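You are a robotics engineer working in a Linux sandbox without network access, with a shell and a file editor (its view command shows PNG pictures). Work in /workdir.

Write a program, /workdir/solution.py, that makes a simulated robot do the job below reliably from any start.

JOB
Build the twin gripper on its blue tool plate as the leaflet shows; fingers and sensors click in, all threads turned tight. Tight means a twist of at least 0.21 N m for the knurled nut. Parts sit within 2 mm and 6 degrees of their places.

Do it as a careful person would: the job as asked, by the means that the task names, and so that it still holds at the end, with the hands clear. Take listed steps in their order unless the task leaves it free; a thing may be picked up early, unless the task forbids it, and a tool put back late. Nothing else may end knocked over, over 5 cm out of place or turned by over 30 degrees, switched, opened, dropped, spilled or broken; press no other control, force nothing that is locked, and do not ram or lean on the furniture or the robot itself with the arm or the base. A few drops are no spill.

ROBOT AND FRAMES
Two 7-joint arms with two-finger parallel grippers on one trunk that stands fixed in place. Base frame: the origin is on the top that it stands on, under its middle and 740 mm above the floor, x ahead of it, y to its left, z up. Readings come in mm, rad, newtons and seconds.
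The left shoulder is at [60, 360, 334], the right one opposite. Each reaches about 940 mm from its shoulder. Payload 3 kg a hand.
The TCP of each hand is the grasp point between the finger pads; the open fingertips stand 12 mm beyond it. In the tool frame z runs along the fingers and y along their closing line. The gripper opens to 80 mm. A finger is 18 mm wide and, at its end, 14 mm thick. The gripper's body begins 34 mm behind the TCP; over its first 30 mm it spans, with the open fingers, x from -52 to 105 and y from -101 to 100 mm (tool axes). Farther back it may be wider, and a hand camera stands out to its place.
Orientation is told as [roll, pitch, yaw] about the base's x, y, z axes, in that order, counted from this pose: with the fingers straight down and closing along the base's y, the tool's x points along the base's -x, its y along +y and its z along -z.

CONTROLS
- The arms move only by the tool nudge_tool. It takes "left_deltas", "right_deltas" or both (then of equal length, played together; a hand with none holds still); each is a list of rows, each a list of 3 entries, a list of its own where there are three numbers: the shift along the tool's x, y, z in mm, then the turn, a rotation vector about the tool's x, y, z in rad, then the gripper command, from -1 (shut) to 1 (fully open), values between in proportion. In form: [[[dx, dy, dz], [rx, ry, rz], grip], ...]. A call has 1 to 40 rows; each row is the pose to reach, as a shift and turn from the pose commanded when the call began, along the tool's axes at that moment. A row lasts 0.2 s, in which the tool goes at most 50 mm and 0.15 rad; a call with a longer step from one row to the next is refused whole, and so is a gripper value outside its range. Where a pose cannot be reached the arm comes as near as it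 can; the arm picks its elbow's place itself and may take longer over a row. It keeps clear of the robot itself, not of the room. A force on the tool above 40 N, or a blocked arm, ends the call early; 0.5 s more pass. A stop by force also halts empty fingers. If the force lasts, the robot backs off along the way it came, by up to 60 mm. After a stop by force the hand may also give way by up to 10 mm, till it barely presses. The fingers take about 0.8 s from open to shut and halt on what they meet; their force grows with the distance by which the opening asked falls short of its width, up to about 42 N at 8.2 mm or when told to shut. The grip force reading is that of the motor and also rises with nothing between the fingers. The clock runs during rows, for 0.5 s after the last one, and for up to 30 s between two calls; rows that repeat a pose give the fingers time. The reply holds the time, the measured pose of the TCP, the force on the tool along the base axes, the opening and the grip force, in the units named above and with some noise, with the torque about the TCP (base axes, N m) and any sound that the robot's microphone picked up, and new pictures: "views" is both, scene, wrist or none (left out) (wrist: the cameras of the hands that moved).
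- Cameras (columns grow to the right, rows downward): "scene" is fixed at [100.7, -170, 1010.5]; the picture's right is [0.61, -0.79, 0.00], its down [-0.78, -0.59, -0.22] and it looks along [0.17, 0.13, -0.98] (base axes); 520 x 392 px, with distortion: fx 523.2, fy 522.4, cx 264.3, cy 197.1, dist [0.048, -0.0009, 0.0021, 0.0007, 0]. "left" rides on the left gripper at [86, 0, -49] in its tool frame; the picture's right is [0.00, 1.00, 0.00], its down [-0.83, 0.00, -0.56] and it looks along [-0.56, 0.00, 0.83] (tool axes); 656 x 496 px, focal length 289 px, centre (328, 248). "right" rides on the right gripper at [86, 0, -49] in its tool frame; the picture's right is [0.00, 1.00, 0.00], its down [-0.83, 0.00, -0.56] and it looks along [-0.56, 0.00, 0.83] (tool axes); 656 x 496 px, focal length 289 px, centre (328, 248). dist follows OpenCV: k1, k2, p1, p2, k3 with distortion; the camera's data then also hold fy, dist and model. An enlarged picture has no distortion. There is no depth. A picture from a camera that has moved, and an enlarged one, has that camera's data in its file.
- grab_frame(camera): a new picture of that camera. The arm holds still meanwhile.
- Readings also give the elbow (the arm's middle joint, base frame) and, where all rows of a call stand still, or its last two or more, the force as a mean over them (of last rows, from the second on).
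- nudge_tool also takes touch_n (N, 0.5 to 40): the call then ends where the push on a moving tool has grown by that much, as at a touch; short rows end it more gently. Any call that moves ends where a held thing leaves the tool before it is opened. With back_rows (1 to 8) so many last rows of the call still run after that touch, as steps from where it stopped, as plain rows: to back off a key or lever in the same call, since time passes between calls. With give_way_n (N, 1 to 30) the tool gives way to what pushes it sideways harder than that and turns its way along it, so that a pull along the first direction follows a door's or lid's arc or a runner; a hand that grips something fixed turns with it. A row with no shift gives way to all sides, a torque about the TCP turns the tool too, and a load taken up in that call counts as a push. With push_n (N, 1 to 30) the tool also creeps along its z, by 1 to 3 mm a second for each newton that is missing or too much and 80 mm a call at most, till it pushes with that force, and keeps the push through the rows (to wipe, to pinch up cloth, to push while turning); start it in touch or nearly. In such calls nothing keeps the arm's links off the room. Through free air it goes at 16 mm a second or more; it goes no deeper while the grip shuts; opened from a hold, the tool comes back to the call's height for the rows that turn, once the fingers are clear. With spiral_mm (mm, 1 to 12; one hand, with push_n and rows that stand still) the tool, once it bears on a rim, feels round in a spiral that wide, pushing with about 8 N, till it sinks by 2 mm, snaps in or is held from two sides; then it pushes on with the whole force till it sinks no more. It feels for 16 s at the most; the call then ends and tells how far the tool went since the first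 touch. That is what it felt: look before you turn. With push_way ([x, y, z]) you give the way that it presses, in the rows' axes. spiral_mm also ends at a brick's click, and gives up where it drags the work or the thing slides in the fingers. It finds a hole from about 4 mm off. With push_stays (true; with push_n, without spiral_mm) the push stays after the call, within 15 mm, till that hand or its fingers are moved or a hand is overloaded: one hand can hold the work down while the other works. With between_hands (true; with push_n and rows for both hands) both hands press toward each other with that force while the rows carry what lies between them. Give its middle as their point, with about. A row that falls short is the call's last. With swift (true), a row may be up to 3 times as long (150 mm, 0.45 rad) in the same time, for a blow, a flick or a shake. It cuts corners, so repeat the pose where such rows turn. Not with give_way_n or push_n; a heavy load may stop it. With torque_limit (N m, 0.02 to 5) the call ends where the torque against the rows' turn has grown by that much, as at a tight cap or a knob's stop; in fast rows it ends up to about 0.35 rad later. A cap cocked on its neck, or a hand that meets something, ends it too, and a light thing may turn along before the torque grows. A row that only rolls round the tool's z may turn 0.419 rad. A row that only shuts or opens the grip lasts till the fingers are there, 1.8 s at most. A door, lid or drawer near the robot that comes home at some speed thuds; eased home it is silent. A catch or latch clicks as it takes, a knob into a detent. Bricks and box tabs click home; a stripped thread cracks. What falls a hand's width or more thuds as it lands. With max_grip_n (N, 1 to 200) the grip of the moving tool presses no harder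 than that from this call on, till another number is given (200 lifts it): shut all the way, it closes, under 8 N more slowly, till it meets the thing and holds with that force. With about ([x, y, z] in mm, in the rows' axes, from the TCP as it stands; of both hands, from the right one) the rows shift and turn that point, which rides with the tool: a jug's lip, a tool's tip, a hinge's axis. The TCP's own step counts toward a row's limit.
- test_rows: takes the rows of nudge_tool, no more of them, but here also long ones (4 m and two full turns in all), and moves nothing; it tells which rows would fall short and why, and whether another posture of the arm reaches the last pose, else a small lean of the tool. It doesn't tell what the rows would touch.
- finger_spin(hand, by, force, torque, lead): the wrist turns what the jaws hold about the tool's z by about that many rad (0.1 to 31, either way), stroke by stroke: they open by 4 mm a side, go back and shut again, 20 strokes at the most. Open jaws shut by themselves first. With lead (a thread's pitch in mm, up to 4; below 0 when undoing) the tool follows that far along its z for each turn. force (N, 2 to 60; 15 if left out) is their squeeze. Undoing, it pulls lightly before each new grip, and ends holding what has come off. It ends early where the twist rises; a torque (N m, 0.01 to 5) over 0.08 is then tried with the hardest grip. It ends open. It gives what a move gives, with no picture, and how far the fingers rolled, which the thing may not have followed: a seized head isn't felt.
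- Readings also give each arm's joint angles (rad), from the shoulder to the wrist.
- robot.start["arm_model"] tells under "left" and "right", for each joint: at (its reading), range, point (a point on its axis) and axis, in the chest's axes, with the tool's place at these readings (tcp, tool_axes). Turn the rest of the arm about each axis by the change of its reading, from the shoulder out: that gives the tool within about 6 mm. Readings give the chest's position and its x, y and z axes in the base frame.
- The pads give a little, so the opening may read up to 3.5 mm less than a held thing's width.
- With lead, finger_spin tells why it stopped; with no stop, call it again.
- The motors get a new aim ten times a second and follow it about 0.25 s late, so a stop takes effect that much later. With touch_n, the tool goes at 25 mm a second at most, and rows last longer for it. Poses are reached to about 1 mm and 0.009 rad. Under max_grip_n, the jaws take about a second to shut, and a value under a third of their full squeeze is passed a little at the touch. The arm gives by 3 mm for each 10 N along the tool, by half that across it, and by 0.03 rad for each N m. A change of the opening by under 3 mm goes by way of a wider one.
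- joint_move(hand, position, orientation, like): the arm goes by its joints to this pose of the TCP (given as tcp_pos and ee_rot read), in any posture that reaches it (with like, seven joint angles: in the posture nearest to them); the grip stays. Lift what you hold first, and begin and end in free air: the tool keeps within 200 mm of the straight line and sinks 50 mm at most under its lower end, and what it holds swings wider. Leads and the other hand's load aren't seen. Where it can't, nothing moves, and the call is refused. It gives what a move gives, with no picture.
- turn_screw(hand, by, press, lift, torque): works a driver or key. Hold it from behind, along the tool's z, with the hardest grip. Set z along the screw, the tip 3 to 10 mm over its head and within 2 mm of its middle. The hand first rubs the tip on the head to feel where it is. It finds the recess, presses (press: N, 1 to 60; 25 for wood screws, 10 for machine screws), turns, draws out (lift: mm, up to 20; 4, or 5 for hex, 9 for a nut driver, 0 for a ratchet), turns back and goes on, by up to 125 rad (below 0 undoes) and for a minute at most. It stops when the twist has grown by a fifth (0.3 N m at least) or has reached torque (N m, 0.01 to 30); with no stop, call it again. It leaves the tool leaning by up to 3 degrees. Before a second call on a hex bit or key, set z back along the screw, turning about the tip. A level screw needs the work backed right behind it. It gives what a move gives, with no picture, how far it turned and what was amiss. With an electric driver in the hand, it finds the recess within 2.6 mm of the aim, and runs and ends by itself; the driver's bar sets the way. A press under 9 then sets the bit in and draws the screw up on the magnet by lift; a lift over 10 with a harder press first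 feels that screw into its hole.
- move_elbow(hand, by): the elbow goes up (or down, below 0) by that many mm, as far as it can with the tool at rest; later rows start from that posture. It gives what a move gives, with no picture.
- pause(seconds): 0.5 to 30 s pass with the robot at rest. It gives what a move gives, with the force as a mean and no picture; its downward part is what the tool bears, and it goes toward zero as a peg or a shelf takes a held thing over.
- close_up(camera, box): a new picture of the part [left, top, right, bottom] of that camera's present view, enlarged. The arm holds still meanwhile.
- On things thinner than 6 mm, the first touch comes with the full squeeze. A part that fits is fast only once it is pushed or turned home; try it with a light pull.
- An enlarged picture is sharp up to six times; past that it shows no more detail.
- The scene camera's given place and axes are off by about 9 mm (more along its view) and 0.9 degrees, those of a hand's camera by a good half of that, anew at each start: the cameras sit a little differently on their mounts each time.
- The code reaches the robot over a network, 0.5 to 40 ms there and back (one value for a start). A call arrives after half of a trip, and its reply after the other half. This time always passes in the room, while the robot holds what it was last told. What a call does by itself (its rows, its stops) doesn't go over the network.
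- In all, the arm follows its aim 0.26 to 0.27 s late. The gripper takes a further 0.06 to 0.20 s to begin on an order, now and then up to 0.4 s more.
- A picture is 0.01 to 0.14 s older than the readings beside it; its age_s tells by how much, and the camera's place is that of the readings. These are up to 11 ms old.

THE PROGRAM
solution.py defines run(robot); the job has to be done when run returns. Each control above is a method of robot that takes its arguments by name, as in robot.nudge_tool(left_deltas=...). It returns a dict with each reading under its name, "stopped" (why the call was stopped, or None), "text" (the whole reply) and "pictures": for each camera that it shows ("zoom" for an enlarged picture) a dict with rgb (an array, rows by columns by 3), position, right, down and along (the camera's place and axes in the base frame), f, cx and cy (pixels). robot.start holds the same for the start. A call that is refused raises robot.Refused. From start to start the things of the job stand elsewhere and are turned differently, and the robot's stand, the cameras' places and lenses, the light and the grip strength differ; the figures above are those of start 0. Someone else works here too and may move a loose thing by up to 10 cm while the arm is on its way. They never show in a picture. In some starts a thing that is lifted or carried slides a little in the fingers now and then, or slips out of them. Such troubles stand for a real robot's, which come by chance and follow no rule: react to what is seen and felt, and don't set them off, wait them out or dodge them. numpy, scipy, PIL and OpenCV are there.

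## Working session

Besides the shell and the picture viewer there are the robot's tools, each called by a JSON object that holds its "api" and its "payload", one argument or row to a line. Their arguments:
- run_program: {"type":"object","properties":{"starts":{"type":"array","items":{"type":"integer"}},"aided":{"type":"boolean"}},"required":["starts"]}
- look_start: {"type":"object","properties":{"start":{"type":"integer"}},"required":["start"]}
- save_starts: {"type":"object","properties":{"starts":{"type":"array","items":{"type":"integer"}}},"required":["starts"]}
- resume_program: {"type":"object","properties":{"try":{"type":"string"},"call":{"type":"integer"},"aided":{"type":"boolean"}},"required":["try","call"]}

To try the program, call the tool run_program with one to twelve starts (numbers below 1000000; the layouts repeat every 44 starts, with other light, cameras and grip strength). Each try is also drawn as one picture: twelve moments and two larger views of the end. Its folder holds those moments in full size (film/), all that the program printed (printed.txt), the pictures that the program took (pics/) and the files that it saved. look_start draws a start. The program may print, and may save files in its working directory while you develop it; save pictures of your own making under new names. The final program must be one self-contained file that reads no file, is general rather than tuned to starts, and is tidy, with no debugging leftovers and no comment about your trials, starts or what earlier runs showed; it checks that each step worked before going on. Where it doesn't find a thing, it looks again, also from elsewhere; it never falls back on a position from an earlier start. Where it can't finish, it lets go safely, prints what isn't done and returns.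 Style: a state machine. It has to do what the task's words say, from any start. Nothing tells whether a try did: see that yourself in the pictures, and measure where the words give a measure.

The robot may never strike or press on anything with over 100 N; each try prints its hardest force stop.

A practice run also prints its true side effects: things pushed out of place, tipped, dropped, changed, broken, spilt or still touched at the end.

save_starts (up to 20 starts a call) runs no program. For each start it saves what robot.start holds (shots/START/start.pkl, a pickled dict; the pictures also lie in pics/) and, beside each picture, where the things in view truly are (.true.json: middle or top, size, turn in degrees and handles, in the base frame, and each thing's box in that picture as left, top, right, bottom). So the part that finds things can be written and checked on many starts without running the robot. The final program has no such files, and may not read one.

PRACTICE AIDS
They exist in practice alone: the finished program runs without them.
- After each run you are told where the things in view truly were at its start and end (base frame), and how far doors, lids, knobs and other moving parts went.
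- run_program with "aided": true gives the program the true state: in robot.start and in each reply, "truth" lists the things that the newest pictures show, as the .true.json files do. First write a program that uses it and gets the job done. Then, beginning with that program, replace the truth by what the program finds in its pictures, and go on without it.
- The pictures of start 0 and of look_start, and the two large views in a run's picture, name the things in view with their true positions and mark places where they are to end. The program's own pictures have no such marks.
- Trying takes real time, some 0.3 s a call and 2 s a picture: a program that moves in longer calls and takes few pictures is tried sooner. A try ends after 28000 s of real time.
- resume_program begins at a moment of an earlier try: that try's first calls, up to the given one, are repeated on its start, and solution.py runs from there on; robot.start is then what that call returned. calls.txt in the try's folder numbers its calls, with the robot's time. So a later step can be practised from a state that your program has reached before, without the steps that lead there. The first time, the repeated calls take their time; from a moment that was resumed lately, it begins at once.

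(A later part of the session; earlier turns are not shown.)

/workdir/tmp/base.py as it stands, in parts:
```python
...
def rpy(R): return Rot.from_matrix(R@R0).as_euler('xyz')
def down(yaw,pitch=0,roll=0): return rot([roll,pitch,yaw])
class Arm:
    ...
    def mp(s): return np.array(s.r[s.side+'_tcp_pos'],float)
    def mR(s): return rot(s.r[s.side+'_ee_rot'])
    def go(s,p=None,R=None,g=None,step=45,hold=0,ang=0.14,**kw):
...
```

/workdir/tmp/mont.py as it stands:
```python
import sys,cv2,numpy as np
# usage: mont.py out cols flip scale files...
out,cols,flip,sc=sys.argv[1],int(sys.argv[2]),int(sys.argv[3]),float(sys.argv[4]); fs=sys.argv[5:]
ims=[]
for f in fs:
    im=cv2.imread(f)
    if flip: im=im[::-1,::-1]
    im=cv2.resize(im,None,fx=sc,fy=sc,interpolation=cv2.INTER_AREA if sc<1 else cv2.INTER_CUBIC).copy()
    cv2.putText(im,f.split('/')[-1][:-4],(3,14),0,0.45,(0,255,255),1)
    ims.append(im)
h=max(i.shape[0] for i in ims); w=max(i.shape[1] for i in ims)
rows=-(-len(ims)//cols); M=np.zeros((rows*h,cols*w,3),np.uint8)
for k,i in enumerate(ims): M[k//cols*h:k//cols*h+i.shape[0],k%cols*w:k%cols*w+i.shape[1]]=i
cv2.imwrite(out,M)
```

View /workdir/tmp/a.png

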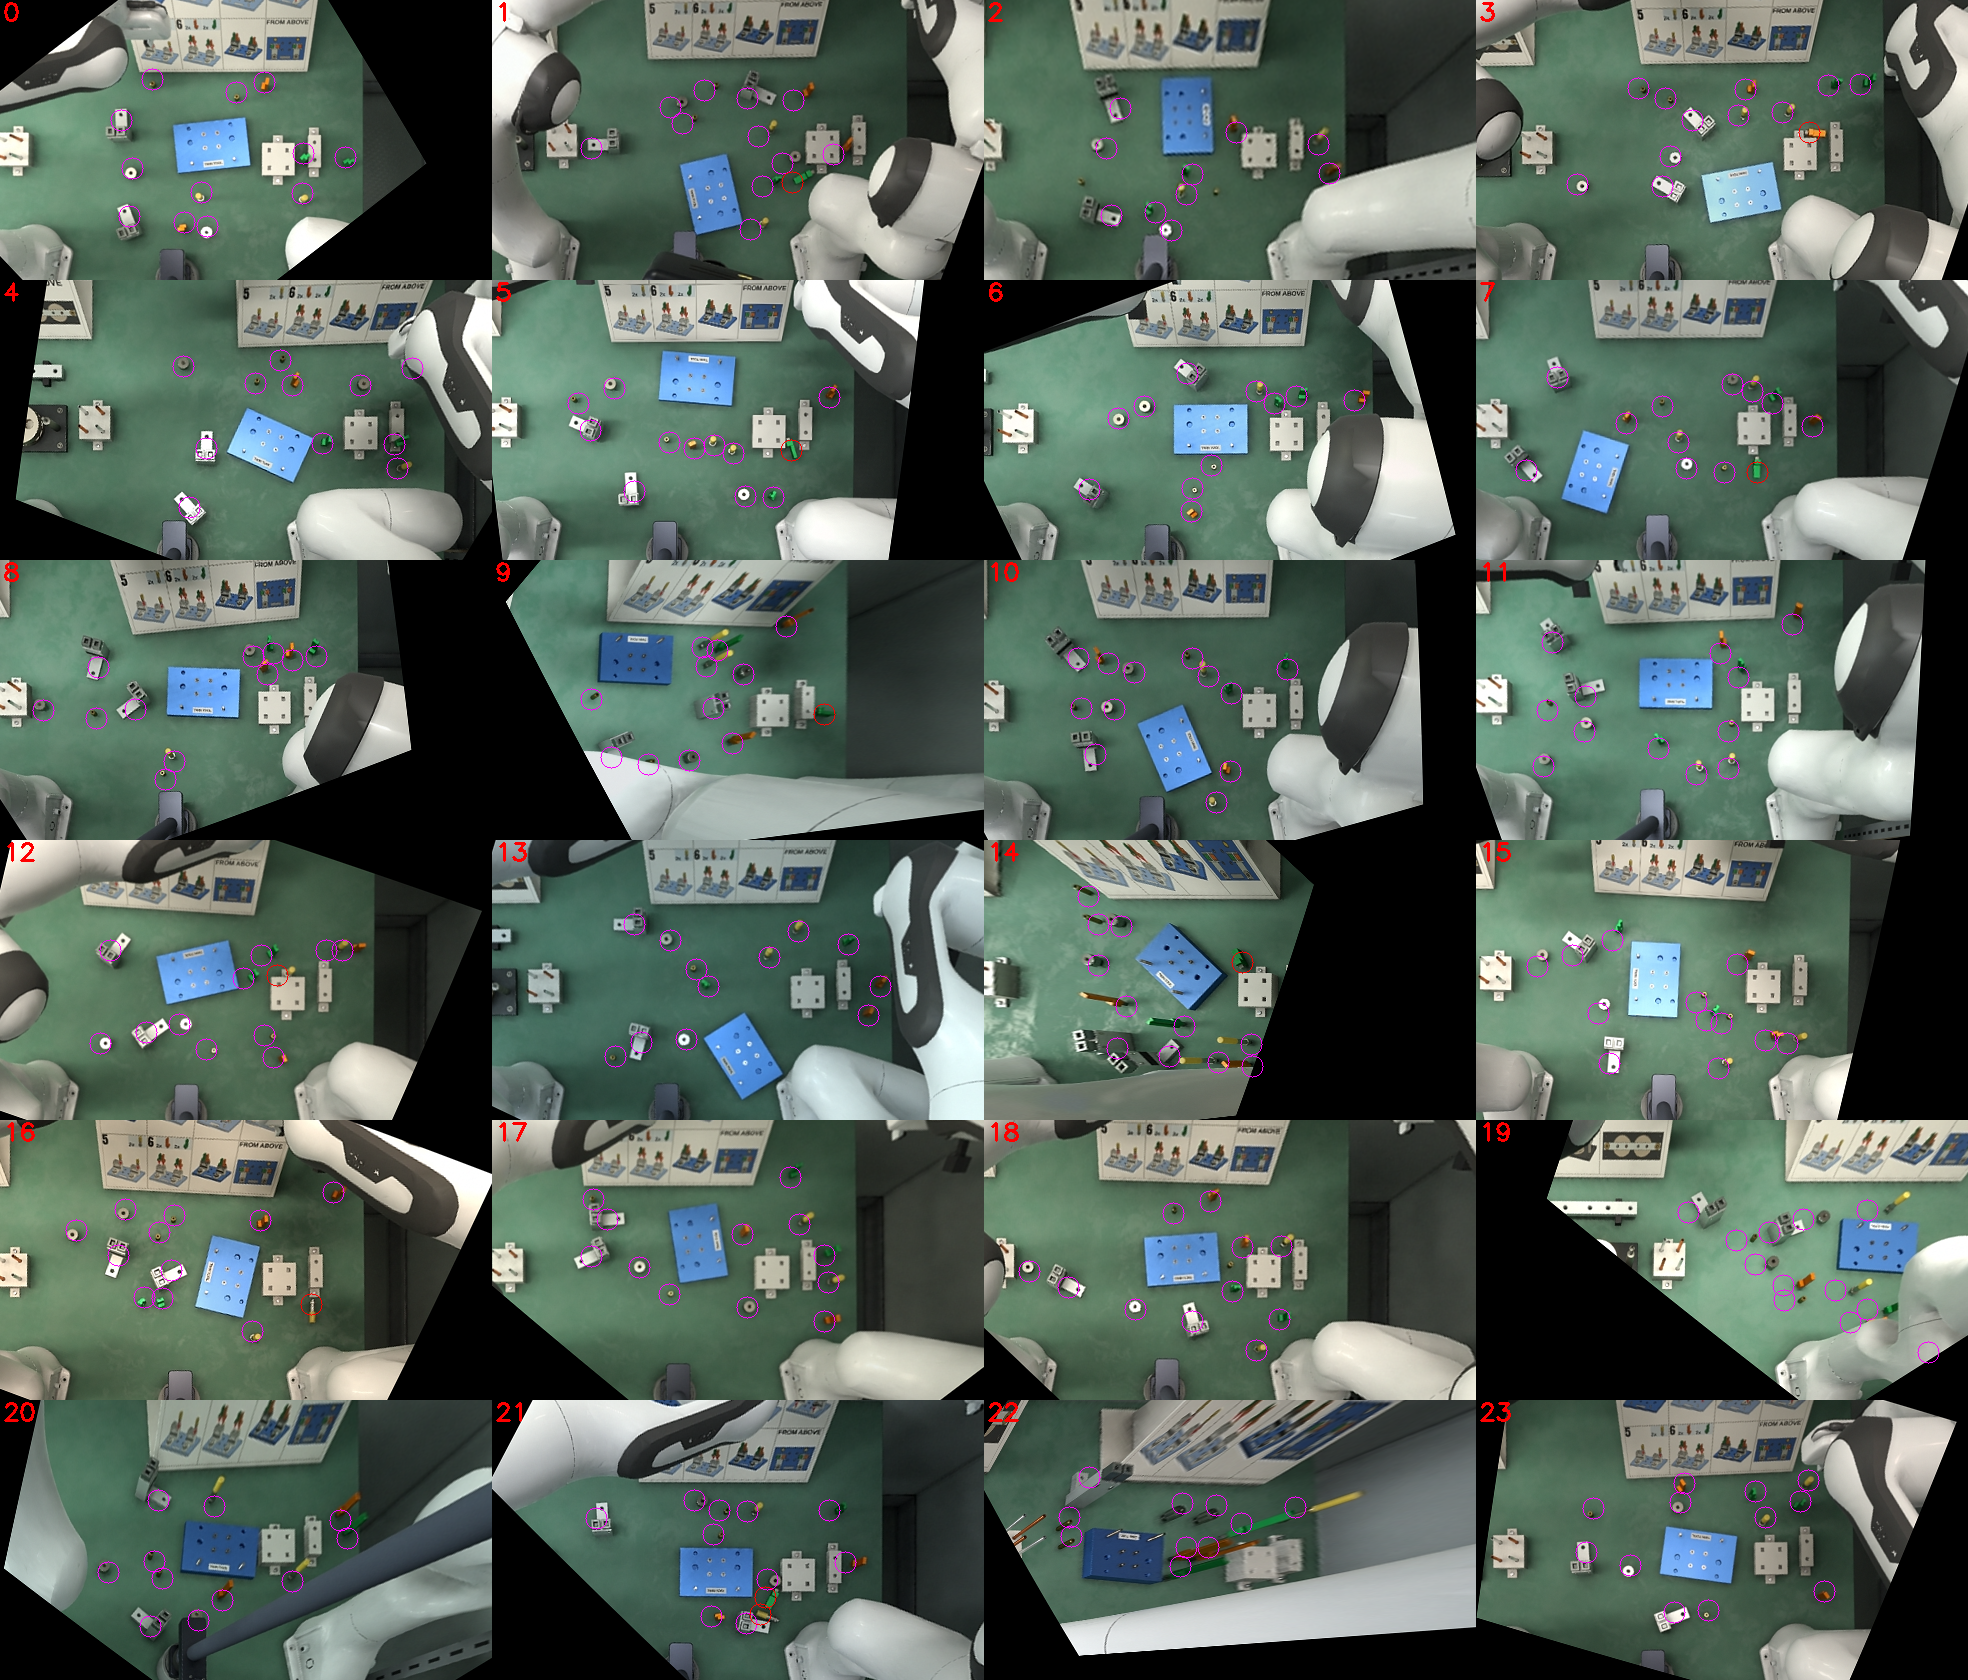

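View /workdir/tmp/b.png

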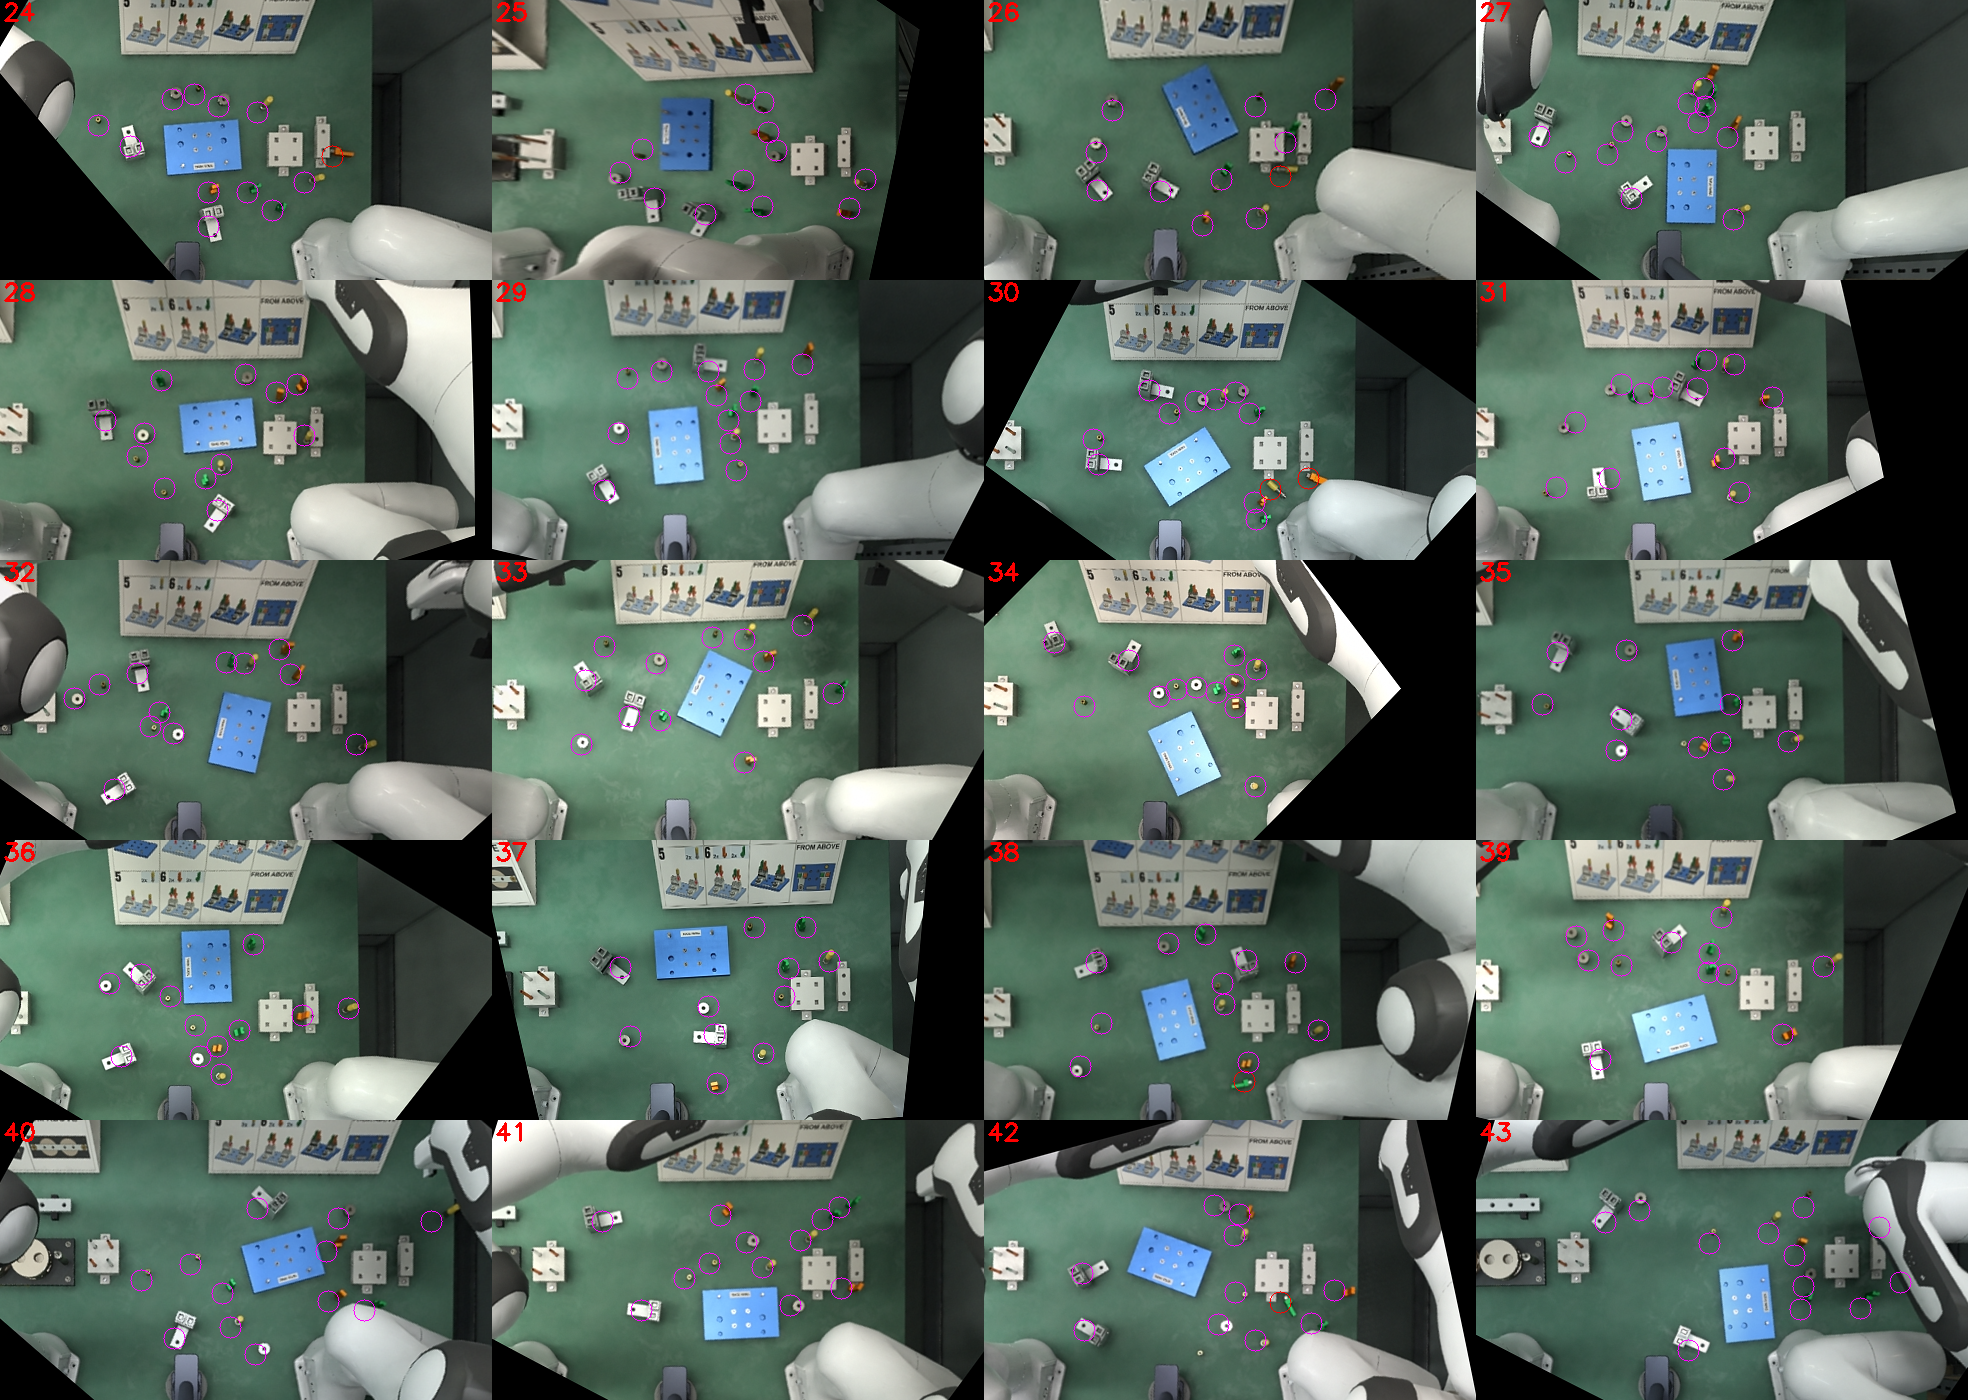

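```bash
cd /workdir; cat >> tmp/base.py <<'E'
CAM_P=np.array([86.,0,-49.]); 
CAM_R=np.array([[0,1.,0],[-0.8282,0,-0.5605],[-0.5605,0,0.8282]]).T
def look_pose(target,yaw,tilt,dist):
    # camera axis tilted by tilt from vertical, heading yaw
    R=down(yaw,np.radians(34.09)-tilt)
    c=np.array(target,float)-R@CAM_R[:,2]*dist
    return c-R@CAM_P,R
def proj(p,P):
    d=np.asarray(P,float)-p['position']; z=d@p['along']
    return np.stack([d@p['right']/z*p['f']+p['cx'], d@p['down']/z*p['f']+p['cy']],-1)
LOG=[]
def snap(robot,A,tag,zoom=1,at=None):
    if zoom==1:
        r=robot.grab_frame(camera=A.side); pic=r['pictures'][A.side]
    else:
        c=np.array([328,248.])
        if at is not None:
            Rc=A.mR()@CAM_R; d=Rc.T@(np.array(at)-A.mp()-A.mR()@CAM_P); c=c+288.9*d[:2]/d[2]
        h=np.array([328,248.])/zoom; c=np.clip(c,h,np.array([656,496])-h)
        r=robot.close_up(camera=A.side,box=[int(v) for v in (*(c-h),*(c+h))]); pic=r['pictures']['zoom']
    LOG.append(dict(tag=tag,pic=pic,p=A.mp(),R=A.mR(),truth=r.get('truth'),side=A.side))
    return pic
E
cat tmp/base.py > solution.py; cat >> solution.py <<'E'
def run(robot):
    import time
    L=Arm(robot,'left'); A=Arm(robot,'right')
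    print(robot.start['truth'] if 'truth' in robot.start else None)
    L.go([380,330,330],down(0))
    A.go([380,-107,330],down(0))
    def view(tag,t,yaw,tilt,dist,zoom):
        p,R=look_pose(t,np.radians(yaw),np.radians(tilt),dist)
        A.go(p,R,hold=3); print(tag,p.round(1),A.mp(),rpy(R).round(3),A.r['right_ee_rot'],A.r['t'],time.time()%10000)
        snap(robot,A,tag,zoom)
    P=[330,-79,12]
    for yaw,tilt,d in ((0,0,260),(0,34,260),(60,34,260),(120,30,260),(180,20,260),(-60,34,260),(-90,10,300),(90,45,330)):
        view('plate',P,yaw,tilt,d,2)
    for yaw,tilt,d in ((0,0,230),(0,45,240),(90,45,240),(-70,45,240),(160,35,240)):
        view('body',[379,146,25],yaw,tilt,d,4)
    view('nut',[259,119,8],0,0,230,6); view('nut',[259,119,8],90,50,240,6)
    view('bush',[449,-141,10],0,0,230,6); view('bush',[449,-141,10],0,55,260,6)
    view('flat',[475,-211,27],0,0,230,6); view('flat',[475,-211,27],0,55,260,6);view('flat',[475,-211,27],70,55,260,6)
    view('vee',[297,-308,27],0,0,260,6); view('vee',[297,-308,27],-135+90,50,260,6)
    view('sensor',[199,-53,29],90,0,260,6); view('sensor',[199,-53,29],90,55,260,6); view('sensor',[199,-53,29],170,50,260,6)
    view('stands',[300,-300,20],0,10,260,2);view('stands',[300,-300,20],-90,45,260,2)
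    pickle.dump(LOG,open('log.pkl','wb'))
E
```

```text
(no output)
```

{"api": "run_program", "payload": {
  "starts": [0],
  "aided": true
}}

```text
start 0: the program ran to its end; ended at 72 s after 56 calls; force stops 0; side effects: none; picture: runs/007_start0/film.png
truly, at the start (base frame, mm): tool plate middle [330.0, -79.0, 14.0], turned -84.0 degrees; centring bush middle [449.0, -141.0, 10.0], turned -103.0 degrees; gripper body middle [140.0, 127.0, 29.0], turned 112.0 degrees; centring bush middle [481.0, 68.0, 10.0], turned -164.0 degrees; gripper body middle [379.0, 146.0, 29.0], turned 93.0 degrees; knurled nut middle [113.0, -68.0, 8.0], turned -145.0 degrees; vee finger middle [297.0, -308.0, 27.0], turned -135.0 degrees; flat finger middle [475.0, -211.0, 27.0], turned 79.0 degrees; sleeve sensor middle [199.0, -53.0, 29.0], turned 160.0 degrees; knurled nut middle [259.0, 119.0, 8.0], turned -48.0 degrees; vee finger middle [287.0, -414.0, 27.0], turned -153.0 degrees; flat finger middle [124.0, -11.0, 27.0], turned 6.0 degrees; sleeve sensor middle [196.0, -305.0, 29.0], turned 109.0 degrees; leaflet middle [612.0, -107.0, 133.0], turned -90.0 degrees; copper sleeve middle [337.0, 385.0, 39.0], turned 90.0 degrees; aluminium sleeve middle [293.0, 385.0, 39.0], turned 90.0 degrees
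truly, at the end (base frame, mm): tool plate middle [330.0, -79.0, 14.0], turned -84.0 degrees; centring bush middle [449.0, -141.0, 10.0], turned -103.0 degrees; gripper body middle [140.0, 127.0, 29.0], turned 112.0 degrees; centring bush middle [481.0, 68.0, 10.0], turned -164.0 degrees; gripper body middle [379.0, 146.0, 29.0], turned 93.0 degrees; knurled nut middle [113.0, -68.0, 8.0], turned -145.0 degrees; flat finger middle [475.0, -211.0, 27.0], turned 79.0 degrees; sleeve sensor middle [199.0, -53.0, 29.0], turned 160.0 degrees; knurled nut middle [259.0, 119.0, 8.0], turned -48.0 degrees; vee finger middle [287.0, -414.0, 27.0], turned -153.0 degrees; flat finger middle [124.0, -11.0, 27.0], turned 6.0 degrees; sleeve sensor middle [196.0, -305.0, 29.0], turned 109.0 degrees; leaflet middle [612.0, -107.0, 133.0], turned -90.0 degrees; copper sleeve middle [337.0, 385.0, 39.0], turned 90.0 degrees; aluminium sleeve middle [293.0, 385.0, 39.0], turned 90.0 degrees; aluminium sleeve middle [337.0, 425.0, 39.0], turned 90.0 degrees
6 -103.6  226.8] [ 0.    -0.19   1.571] [0.142, 0.388, -1.094] 25.6 8873.651808023453
body [422.8 146.  166.2] [ 331.5 -120.9  211.4] [0.    0.595 0.   ] [0.119, 0.438, -1.197] 26.4 8875.979774475098
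body [303.  146.  162.9] [297.3  -8.5 187.3] [ 0.   -0.19  0.  ] [0.114, -0.342, -1.283] 28.8 8878.84948682785
body [379.   70.  162.9] [276.8 -49.3 189.6] [ 0.    -0.19   1.571] [-0.014, -0.375, -0.581] 30.7 8881.578915596008
body [353.  217.4 162.9] [ 410.7 -107.1  218. ] [ 0.    -0.19  -1.222] [0.077, -0.017, 2.897] 35.9 8887.119176387787
body [426.8 128.6 174. ] [ 296.2 -120.2  212.1] [ 0.    -0.016  2.793] [-0.18, -0.071, 0.644] 40.5 8892.374127149582
nut [302.8 119.  149.2] [360.9 -13.8 185. ] [0.    0.595 0.   ] [0.223, 0.573, -2.035] 46.3 8898.09681558609
nut [259.   31.3 138.7] [359.1 -12.5 185.3] [ 0.    -0.278  1.571] [0.246, 0.532, -1.97] 47.0 8899.982736587524
bush [ 492.8 -141.   151.2] [356.4  -8.9 187.9] [0.    0.595 0.   ] [0.228, 0.556, -2.004] 47.8 8901.503561258316
bush [ 333.8 -141.   144.1] [357.2  -8.2 188. ] [ 0.    -0.365  0.   ] [0.223, 0.548, -2.005] 48.6 8903.051503658295
flat [ 518.8 -211.   168.2] [349.8 -14.2 179.5] [0.    0.595 0.   ] [0.235, 0.604, -1.981] 49.6 8904.734059333801
flat [ 359.8 -211.   161.1] [352.3 -12.7 179.5] [ 0.    -0.365  0.   ] [0.229, 0.591, -1.985] 50.4 8906.322051525116
flat [ 435.6 -319.2  161.1] [351.2 -13.  179.6] [-0.    -0.365  1.222] [0.239, 0.588, -1.979] 51.2 8907.86615729332
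vee [ 340.8 -308.   198.2] [353.7 -14.9 183.5] [0.    0.595 0.   ] [0.211, 0.62, -2.023] 52.0 8909.319607019424
vee [ 224.1 -235.1  170.6] [362.3 -11.  182.9] [ 0.    -0.278 -0.785] [0.18, 0.579, -2.089] 52.8 8910.965435028076
sensor [199.   -9.2 200.2] [512.1  -4.9 356.3] [0.    0.595 1.571] [0.447, -0.169, 0.333] 57.6 8915.4630382061
sensor [ 199.  -168.2  163.1] [407.2  13.2 231.6] [ 0.    -0.365  1.571] [0.848, -0.965, -0.332] 61.9 8920.498769760132
sensor [300.5 -70.9 172.6] [515.7 -74.3 257.1] [ 0.    -0.278  2.967] [-0.862, -0.752, 2.092] 65.1 8923.810488462448
STOP stopped in row 18 (right hand): the arm was blocked (upper arm on something outside); the commanded pose is now the measured one
stands [ 313.4 -300.   196.2] [391.1 -86.6 156.2] [0.   0.42 0.  ] [1.084, -0.008, -0.361] 70.3 8929.71486711502
STOP stopped in row 3 (right hand): the arm was blocked; the commanded pose is now the measured one
stands [ 300.  -209.9  172. ] [393.6 -86.9 157.4] [-0.    -0.19  -1.571] [1.01, 0.028, -0.443] 72.4 8932.578493833542
```

```bash
cd /workdir; cut -c1-220 runs/007_start0/printed.txt | head -12; ls runs/007_start0/film
```

```text
[{'name': 'tool plate', 'centre': [330.0, -79.0, 14.0], 'size': [180.0, 120.0, 27.0], 'yaw': -84.0, 'tilt': 0, 'foot_top_z': [0.0, 27.0]}, {'name': 'centring bush', 'centre': [449.0, -141.0, 10.0], 'size': [12.0, 12.0, 1
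plate [373.8 -79.  183.2] [374.8 -77.9 183.3] [0.    0.595 0.   ] [0.0, 0.592, -0.003] 6.8 8854.49313735962
plate [270.5 -79.  178.4] [270.9 -80.1 178.9] [0.    0.002 0.   ] [-0.002, 0.002, 0.004] 9.0 8857.853048801422
plate [ 300.3 -130.5  178.4] [ 300.  -131.2  179.1] [0.    0.002 1.047] [0.0, 0.002, 1.045] 11.8 8860.678802490234
plate [ 353.9 -120.3  182.2] [ 353.5 -120.7  181.6] [0.    0.071 2.094] [0.002, 0.07, 2.096] 14.6 8863.199354410172
plate [347.4 -79.  187.9] [347.  -79.2 187.8] [0.    0.246 3.142] [0.002, 0.246, 3.138] 17.4 8865.461139440536
plate [300.3 -27.5 178.4] [300.  -28.2 178.3] [ 0.     0.002 -1.047] [-0.002, 0.001, -1.044] 21.9 8868.761890649796
plate [330.  -85.4 227.6] [329.4 -85.9 227.6] [ 0.     0.42  -1.571] [0.003, 0.42, -1.566] 24.1 8870.789916276932
plate [ 330.  -218.6  213.5] [ 328.6 -103.6  226.8] [ 0.    -0.19   1.571] [0.142, 0.388, -1.094] 25.6 8873.651808023453
body [422.8 146.  166.2] [ 331.5 -120.9  211.4] [0.    0.595 0.   ] [0.119, 0.438, -1.197] 26.4 8875.979774475098
body [303.  146.  162.9] [297.3  -8.5 187.3] [ 0.   -0.19  0.  ] [0.114, -0.342, -1.283] 28.8 8878.84948682785
body [379.   70.  162.9] [276.8 -49.3 189.6] [ 0.    -0.19   1.571] [-0.014, -0.375, -0.581] 30.7 8881.578915596008
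00_0s.png
01_7s.png
02_12s.png
03_17s.png
04_24s.png
05_31s.png
06_46s.png
07_52s.png
08_58s.png
09_65s.png
10_70s.png
11_72s.png
```

View /workdir/runs/007_start0/film.png

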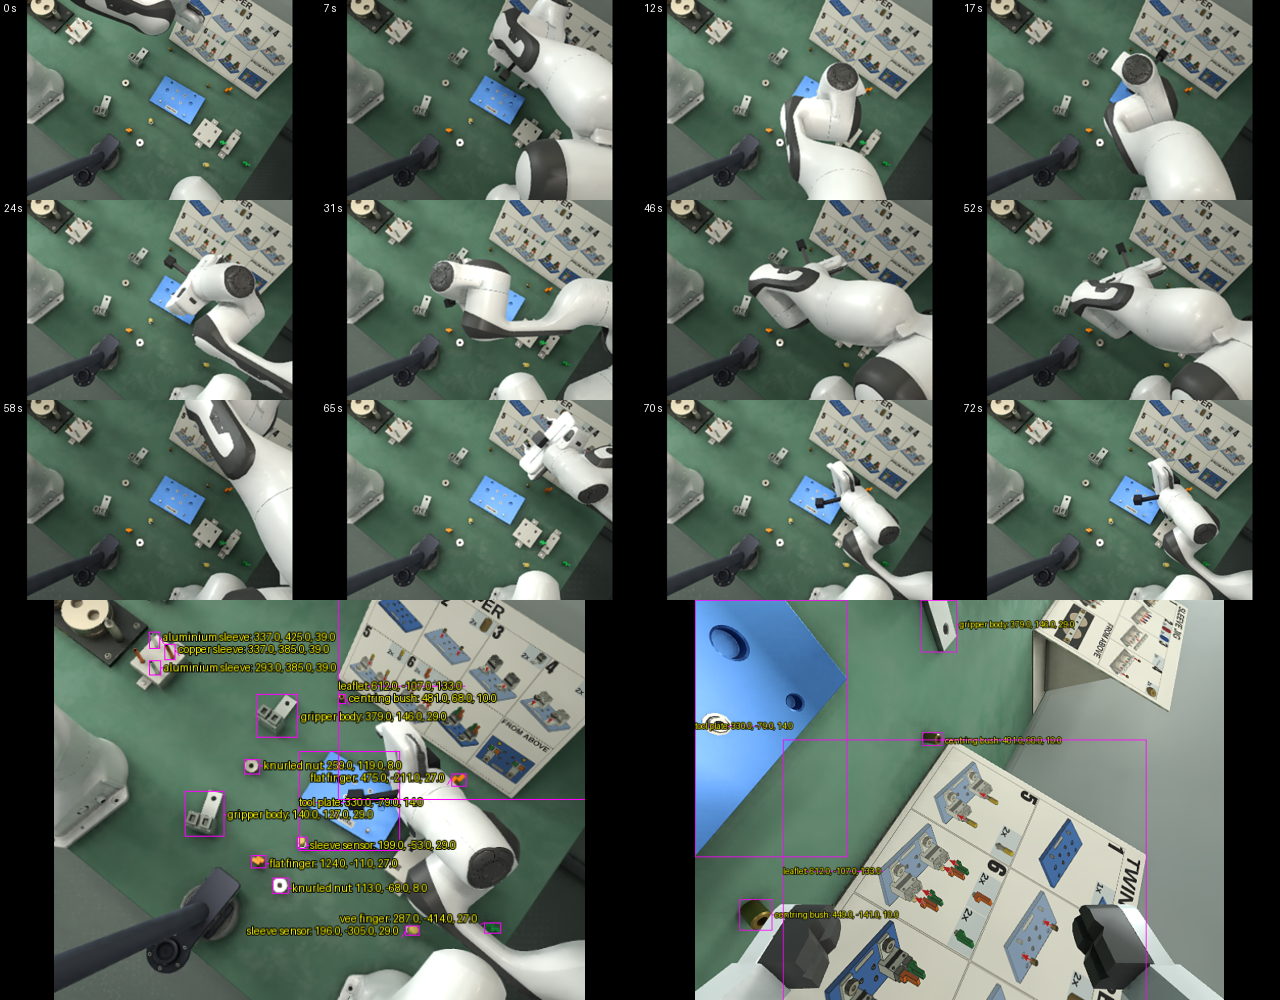

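```bash
cd /workdir; cat > tmp/base.py <<'E'
import numpy as np, cv2, pickle, time
from scipy.spatial.transform import Rotation as Rot
R0=np.diag([-1.,1.,-1.])
def rot(rpy): return Rot.from_euler('xyz',rpy).as_matrix()@R0
def rpy(R): return Rot.from_matrix(R@R0).as_euler('xyz')
class Arm:
    def __init__(s,robot,side):
        s.robot=robot; s.side=side; s.r=robot.start; s.g=1.0; s.e=np.zeros(3)
        s.sync()
    def sync(s):
        s.p=np.array(s.r[s.side+'_tcp_pos'],float); e=np.array(s.r[s.side+'_ee_rot'])
        e[2]+=2*np.pi*np.round((s.e[2]-e[2])/2/np.pi); s.e=e
    def mp(s): return np.array(s.r[s.side+'_tcp_pos'],float)
    def mR(s): return rot(s.r[s.side+'_ee_rot'])
    def go(s,p=None,e=None,g=None,step=45,hold=0,ang=0.14,**kw):
        p=s.p if p is None else np.array(p,float); e=s.e if e is None else np.array(e,float)
        if g is not None: s.g=g
        n=int(max(1,np.ceil(np.linalg.norm(p-s.p)/step),np.ceil(np.linalg.norm(e-s.e)/ang)))
        W=[(s.p+(p-s.p)*i/n,s.e+(e-s.e)*i/n) for i in range(1,n+1)]; W+=[W[-1]]*hold
        while W:
            k=0
            while k<min(40,len(W)) and np.linalg.norm(W[k][1]-s.e)<2.9: k+=1
            R=rot(s.e)
            rows=[[(R.T@(a-s.p)).tolist(),Rot.from_matrix(R.T@rot(b)).as_rotvec().tolist(),s.g] for a,b in W[:k]]
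            s.r=s.robot.nudge_tool(**{s.side+'_deltas':rows},**kw)
            s.p,s.e=W[k-1]; W=W[k:]
            if s.r['stopped']: print('STOP',s.r['stopped']); s.sync(); break
        return s.r
CAM_P=np.array([86.,0,-49.]); 
CAM_R=np.array([[0,1.,0],[-0.8282,0,-0.5605],[-0.5605,0,0.8282]]).T
def look_pose(target,yaw,tilt,dist):
    e=[0,np.radians(34.09)-tilt,yaw]; R=rot(e)
    c=np.array(target,float)-R@CAM_R[:,2]*dist
    return c-R@CAM_P,e
def proj(p,P):
    d=np.asarray(P,float)-p['position']; z=d@p['along']
    return np.stack([d@p['right']/z*p['f']+p['cx'], d@p['down']/z*p['f']+p['cy']],-1)
LOG=[]
def snap(robot,A,tag,zoom=1,at=None):
    if zoom==1:
        r=robot.grab_frame(camera=A.side); pic=r['pictures'][A.side]
    else:
        c=np.array([328,248.])
        if at is not None:
            Rc=A.mR()@CAM_R; d=Rc.T@(np.array(at)-A.mp()-A.mR()@CAM_P); c=c+288.9*d[:2]/d[2]
        h=np.array([328,248.])/zoom; c=np.clip(c,h,np.array([656,496])-h)
        r=robot.close_up(camera=A.side,box=[int(v) for v in (*(c-h),*(c+h))]); pic=r['pictures']['zoom']
    LOG.append(dict(tag=tag,pic=pic,p=A.mp(),R=A.mR(),truth=r.get('truth'),side=A.side))
    return pic
E
cat tmp/base.py > solution.py; cat >> solution.py <<'E'
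def run(robot):
    L=Arm(robot,'left'); A=Arm(robot,'right')
    L.go([300,480,330],[0,0,0])
    A.go([380,-107,330],[0,0,0])
    def view(tag,t,yaw,tilt,dist,zoom):
        p,e=look_pose(t,np.radians(yaw),np.radians(tilt),dist)
        A.go(p,e,hold=3); print(tag,(A.mp()-p).round(1),(rpy(A.mR())-e).round(3),A.r['right_joint angles'])
        snap(robot,A,tag,zoom)
    P=[330,-79,12]
    for yaw,tilt,d in ((-60,34,260),(0,0,260),(0,40,260),(60,34,260),(120,30,260),(180,20,260),(90,45,330)):
        view('plate',P,yaw,tilt,d,2)
    for yaw,tilt,d in ((160,35,240),(90,45,240),(0,0,230),(0,45,240),(-50,45,240)):
        view('body',[379,146,25],yaw,tilt,d,4)
    view('nut',[259,119,8],0,0,230,6); view('nut',[259,119,8],90,55,260,6); view('nut',[259,119,8],0,55,260,6)
    view('bush',[449,-141,10],0,0,230,6); view('bush',[449,-141,10],0,55,260,6);view('bush',[449,-141,10],70,55,260,6)
    view('flat',[475,-211,27],70,55,260,6);view('flat',[475,-211,27],0,0,230,6); view('flat',[475,-211,27],0,55,260,6);view('flat',[475,-211,27],-60,55,260,6)
    view('vee',[287,-414,27],0,0,260,6); view('vee',[287,-414,27],-60,50,260,6); view('vee',[287,-414,27],-120,45,260,6)
    view('stands',[300,-300,20],-90,45,300,2);view('stands',[300,-300,20],0,10,300,2);view('stands',[300,-300,20],140,40,300,2)
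    view('sensor',[199,-53,29],90,0,260,6); view('sensor',[199,-53,29],90,55,260,6); view('sensor',[199,-53,29],170,50,260,6)
    # look at the other hand
    A.go([400,-200,300],[0,0,np.pi/2])
    for e in ([0,0,0],[0,0,-np.pi/2],[0,0,-np.pi]):
        L.go([400,170,260],e,hold=2)
        A.go([400,-130,270],[0,-0.8,np.pi/2],hold=3)
        snap(robot,A,'hand',2,at=[400,170,310]); LOG[-1]['other']=(L.mp(),L.mR(),L.r['left_grip_width'])
    L.go(g=-0.6,hold=5);snap(robot,A,'hand',6,at=[400,170,275]); LOG[-1]['other']=(L.mp(),L.mR(),L.r['left_grip_width'])
    L.go(e=[0,0,-np.pi/2],hold=2);snap(robot,A,'hand',6,at=[400,170,275]); LOG[-1]['other']=(L.mp(),L.mR(),L.r['left_grip_width'])
    L.go(e=[0,0,-np.pi/4],g=0.5,hold=5);snap(robot,A,'hand',6,at=[400,170,275]); LOG[-1]['other']=(L.mp(),L.mR(),L.r['left_grip_width'])
    pickle.dump(LOG,open('log.pkl','wb'))
E
```

```text
(no output)
```

{"api": "run_program", "payload": {
  "starts": [0],
  "aided": true
}}

```text
start 0: the program ran to its end; ended at 109 s after 80 calls; force stops 1, the hardest at 40 N; side effects: none; picture: runs/008_start0/film.png
truly, at the start (base frame, mm): tool plate middle [330.0, -79.0, 14.0], turned -84.0 degrees; centring bush middle [449.0, -141.0, 10.0], turned -103.0 degrees; gripper body middle [140.0, 127.0, 29.0], turned 112.0 degrees; centring bush middle [481.0, 68.0, 10.0], turned -164.0 degrees; gripper body middle [379.0, 146.0, 29.0], turned 93.0 degrees; knurled nut middle [113.0, -68.0, 8.0], turned -145.0 degrees; vee finger middle [297.0, -308.0, 27.0], turned -135.0 degrees; flat finger middle [475.0, -211.0, 27.0], turned 79.0 degrees; sleeve sensor middle [199.0, -53.0, 29.0], turned 160.0 degrees; knurled nut middle [259.0, 119.0, 8.0], turned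 -48.0 degrees; vee finger middle [287.0, -414.0, 27.0], turned -153.0 degrees; flat finger middle [124.0, -11.0, 27.0], turned 6.0 degrees; sleeve sensor middle [196.0, -305.0, 29.0], turned 109.0 degrees; leaflet middle [612.0, -107.0, 133.0], turned -90.0 degrees; copper sleeve middle [337.0, 385.0, 39.0], turned 90.0 degrees; aluminium sleeve middle [293.0, 385.0, 39.0], turned 90.0 degrees
truly, at the end (base frame, mm): tool plate middle [330.0, -79.0, 14.0], turned -84.0 degrees; centring bush middle [449.0, -141.0, 10.0], turned -103.0 degrees; gripper body middle [140.0, 127.0, 29.0], turned 112.0 degrees; centring bush middle [481.0, 68.0, 10.0], turned -164.0 degrees; gripper body middle [379.0, 146.0, 29.0], turned 93.0 degrees; knurled nut middle [113.0, -68.0, 8.0], turned -145.0 degrees; vee finger middle [297.0, -308.0, 27.0], turned -135.0 degrees; flat finger middle [475.0, -211.0, 27.0], turned 79.0 degrees; sleeve sensor middle [199.0, -53.0, 29.0], turned 160.0 degrees; knurled nut middle [259.0, 119.0, 8.0], turned -48.0 degrees; vee finger middle [287.0, -414.0, 27.0], turned -153.0 degrees; flat finger middle [124.0, -11.0, 27.0], turned 6.0 degrees; sleeve sensor middle [196.0, -305.0, 29.0], turned 109.0 degrees; aluminium sleeve middle [293.0, 385.0, 39.0], turned 90.0 degrees; copper sleeve middle [293.0, 425.0, 39.0], turned 90.0 degrees; leaflet middle [654.0, -108.0, 133.0], turned -90.0 degrees
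asured one
bush [ 88.3 248.5   1.6] [-0.058 -0.125  0.726] [0.991, 1.267, -0.756, 0.604, 0.597, 1.878, -0.162]
bush [0.3 0.7 1.1] [ 0.005  0.018 -0.004] [2.756, 0.958, -1.553, 2.89, 1.468, 0.63, -0.115]
bush [ 0.3 -1.3  0.4] [ 0.021 -0.    -0.007] [2.126, 0.686, -1.765, 2.806, 1.473, 0.951, -2.054]
flat [-0.8 -1.5 -1.2] [ 0.021 -0.    -0.009] [1.908, 0.635, -1.817, 2.751, 1.319, 0.997, -2.168]
flat [-0.3 -1.6 -1.1] [0.011 0.018 0.012] [1.356, 1.028, -1.347, 1.902, 0.871, 1.787, -0.391]
flat [-0.5 -1.1  2.3] [0.01  0.021 0.   ] [0.845, -0.382, -0.592, 3.004, -1.203, 0.305, 1.386]
flat [ -7.1 -11.2   0.4] [-0.012  0.016  0.129] [1.005, -0.03, -0.335, 2.606, -0.597, 0.674, 2.084]
STOP stopped in row 8 (right hand): the arm was blocked (forearm on something outside); the commanded pose is now the measured one
vee [ 63.7 116.6 -19.5] [ 0.014 -0.392 -0.325] [0.963, -0.391, -0.883, 2.773, -0.267, 0.822, 0.674]
STOP stopped in row 2 (right hand): the arm was blocked (forearm on something outside); the commanded pose is now the measured one
vee [146.9  28.    5.6] [0.    0.45  0.677] [0.909, -0.426, -0.831, 2.824, -0.318, 0.796, 0.763]
STOP stopped in row 2 (right hand): the arm was blocked (forearm on something outside); the commanded pose is now the measured one
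vee [50.1 39.6 -2.7] [-1.000e-03  3.610e-01  1.708e+00] [0.906, -0.426, -0.826, 2.826, -0.316, 0.794, 0.778]
STOP stopped in row 2 (right hand): the arm was blocked (forearm on something outside); the commanded pose is now the measured one
stands [  81.4 -113.4  -24.4] [-0.004  0.359  1.175] [0.902, -0.426, -0.819, 2.829, -0.316, 0.789, 0.792]
STOP stopped in row 2 (right hand): the arm was blocked (forearm on something outside); the commanded pose is now the measured one
stands [ 73.6   4.4 -59.8] [-0.009 -0.245 -0.389] [0.904, -0.426, -0.819, 2.829, -0.316, 0.798, 0.787]
STOP stopped in row 3 (right hand): the arm was blocked (forearm on something outside); the commanded pose is now the measured one
stands [  1.6  67.5 -33.8] [-0.012  0.272 -2.742] [0.908, -0.428, -0.82, 2.826, -0.342, 0.81, 0.716]
STOP stopped in row 4 (right hand): the arm was blocked; the commanded pose is now the measured one
sensor [ 149.  -240.9  -20.1] [-0.017 -0.357 -1.551] [1.033, -0.443, -0.763, 2.827, -0.305, 0.908, 0.557]
sensor [ 79.1 -41.5   9.9] [-0.01   0.318 -0.817] [-0.38, -1.658, 1.386, 3.032, 1.431, 1.644, -1.023]
sensor [   2.3 -142.    -3.1] [ 0.071  0.24  -1.979] [-0.581, -1.45, 1.346, 2.946, 1.379, 1.56, -1.382]
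```

```bash
cd /workdir; ls runs/008_start0 runs/008_start0/pics | tr '\n' ' '; cat runs/008_start0/printed.txt | head -12
```

```text
runs/008_start0: calls.txt film film.png log.pkl pics printed.txt solution.py  runs/008_start0/pics: 000_left.json 000_left.png 000_right.json 000_right.png 000_scene.json 000_scene.png 005_zoom.json 005_zoom.png 008_zoom.json 008_zoom.png 010_zoom.json 010_zoom.png 012_zoom.json 012_zoom.png 015_zoom.json 015_zoom.png 017_zoom.json 017_zoom.png 020_zoom.json 020_zoom.png 022_zoom.json 022_zoom.png 025_zoom.json 025_zoom.png 027_zoom.json 027_zoom.png 030_zoom.json 030_zoom.png 032_zoom.json 032_zoom.png 035_zoom.json 035_zoom.png 037_zoom.json 037_zoom.png 040_zoom.json 040_zoom.png 042_zoom.json 042_zoom.png 045_zoom.json 045_zoom.png 047_zoom.json 047_zoom.png 049_zoom.json 049_zoom.png 052_zoom.json 052_zoom.png 054_zoom.json 054_zoom.png 057_zoom.json 057_zoom.png 059_zoom.json 059_zoom.png 061_zoom.json 061_zoom.png 064_zoom.json 064_zoom.png 066_zoom.json 066_zoom.png 068_zoom.json 068_zoom.png 070_zoom.json 070_zoom.png 072_zoom.json 072_zoom.png 075_zoom.json 075_zoom.png 077_zoom.json 077_zoom.png 082_zoom.json 082_zoom.png 086_zoom.json 086_zoom.png 089_zoom.json 089_zoom.png 092_zoom.json 092_zoom.png 094_zoom.json 094_zoom.png 097_zoom.json 097_zoom.png plate [ 0.   0.7 -1.8] [-0.002  0.003  0.   ] [-0.119, -0.267, 1.121, 2.667, 0.419, 0.635, 1.689]
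plate [ 0.2 -0.4  0.1] [ 0.003 -0.002  0.   ] [-0.096, 0.173, 0.7, 2.299, 0.241, 1.213, 0.482]
plate [-0.7 -0.6  1.7] [-0.002  0.     0.005] [0.202, -0.518, 0.967, 2.908, 0.616, 0.59, 0.583]
plate [-0.7 -0.8 -0.3] [-0.001 -0.003 -0.   ] [0.302, -0.422, 0.546, 2.915, 0.372, 0.625, -0.545]
plate [-0.2 -0.2  0.3] [ 0.002 -0.001 -0.   ] [0.335, -0.246, 0.391, 2.77, 0.044, 0.614, -1.415]
plate [-0.3  1.3  0.3] [ 4.000e-03  3.000e-03 -6.282e+00] [0.417, -0.244, 0.405, 2.812, -0.229, 0.396, -2.121]
plate [ 0.   0.4 -0.9] [0. 0. 0.] [0.295, -0.632, 0.166, 3.014, 0.419, 0.716, -1.452]
body [ 0.1  0.4 -0.5] [-0.001 -0.     0.001] [0.562, 0.414, 0.38, 1.974, -0.188, 0.794, -1.745]
body [-0.6 -0.3 -0.3] [-0.002  0.002 -0.002] [0.606, 0.188, 0.312, 2.381, 0.134, 0.435, -0.778]
body [-0.3  0.3 -0.4] [-0.003 -0.001  0.   ] [0.721, 0.66, 0.129, 1.543, 0.354, 1.375, 0.693]
body [ 0.2 -0.3 -0.5] [-0.    -0.004 -0.002] [1.176, 0.26, -0.03, 2.231, -0.305, 0.592, 1.4]
body [-0.1 -0.3  0.2] [ 0.004  0.    -0.002] [1.407, 0.49, -0.269, 1.848, -0.058, 0.902, 2.077]
```

```bash
cd /workdir; sed -n 13,17p runs/008_start0/printed.txt; f=(runs/008_start0/pics/*zoom.png); python3 tmp/mont.py tmp/a.png 3 1 1 ${f[@]:1:2} ${f[@]:5:1} ${f[@]:7:6};  python3 tmp/mont.py tmp/b.png 3 1 1 ${f[@]:13:2} ${f[@]:16:6}  ${f[@]:31:1}
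```

```text
nut [-0.4 -0.4  0.6] [0.    0.    0.002] [0.885, 0.414, 0.079, 1.997, 0.492, 1.148, 0.66]
nut [-0.3 -1.1  0.5] [ 0.002 -0.    -0.002] [1.035, -0.03, 0.157, 2.763, 1.115, 0.154, -1.461]
nut [ 54.5 -55.5   0.2] [-0.     0.002  0.749] [2.793, 0.368, -1.279, 2.7, 0.866, 0.115, -0.021]
STOP stopped in row 10 (right hand): the force on the tool passed its limit at 40 N (the readings are from after the stop); the commanded pose is now the measured one
bush [ 88.3 248.5   1.6] [-0.058 -0.125  0.726] [0.991, 1.267, -0.756, 0.604, 0.597, 1.878, -0.162]
```

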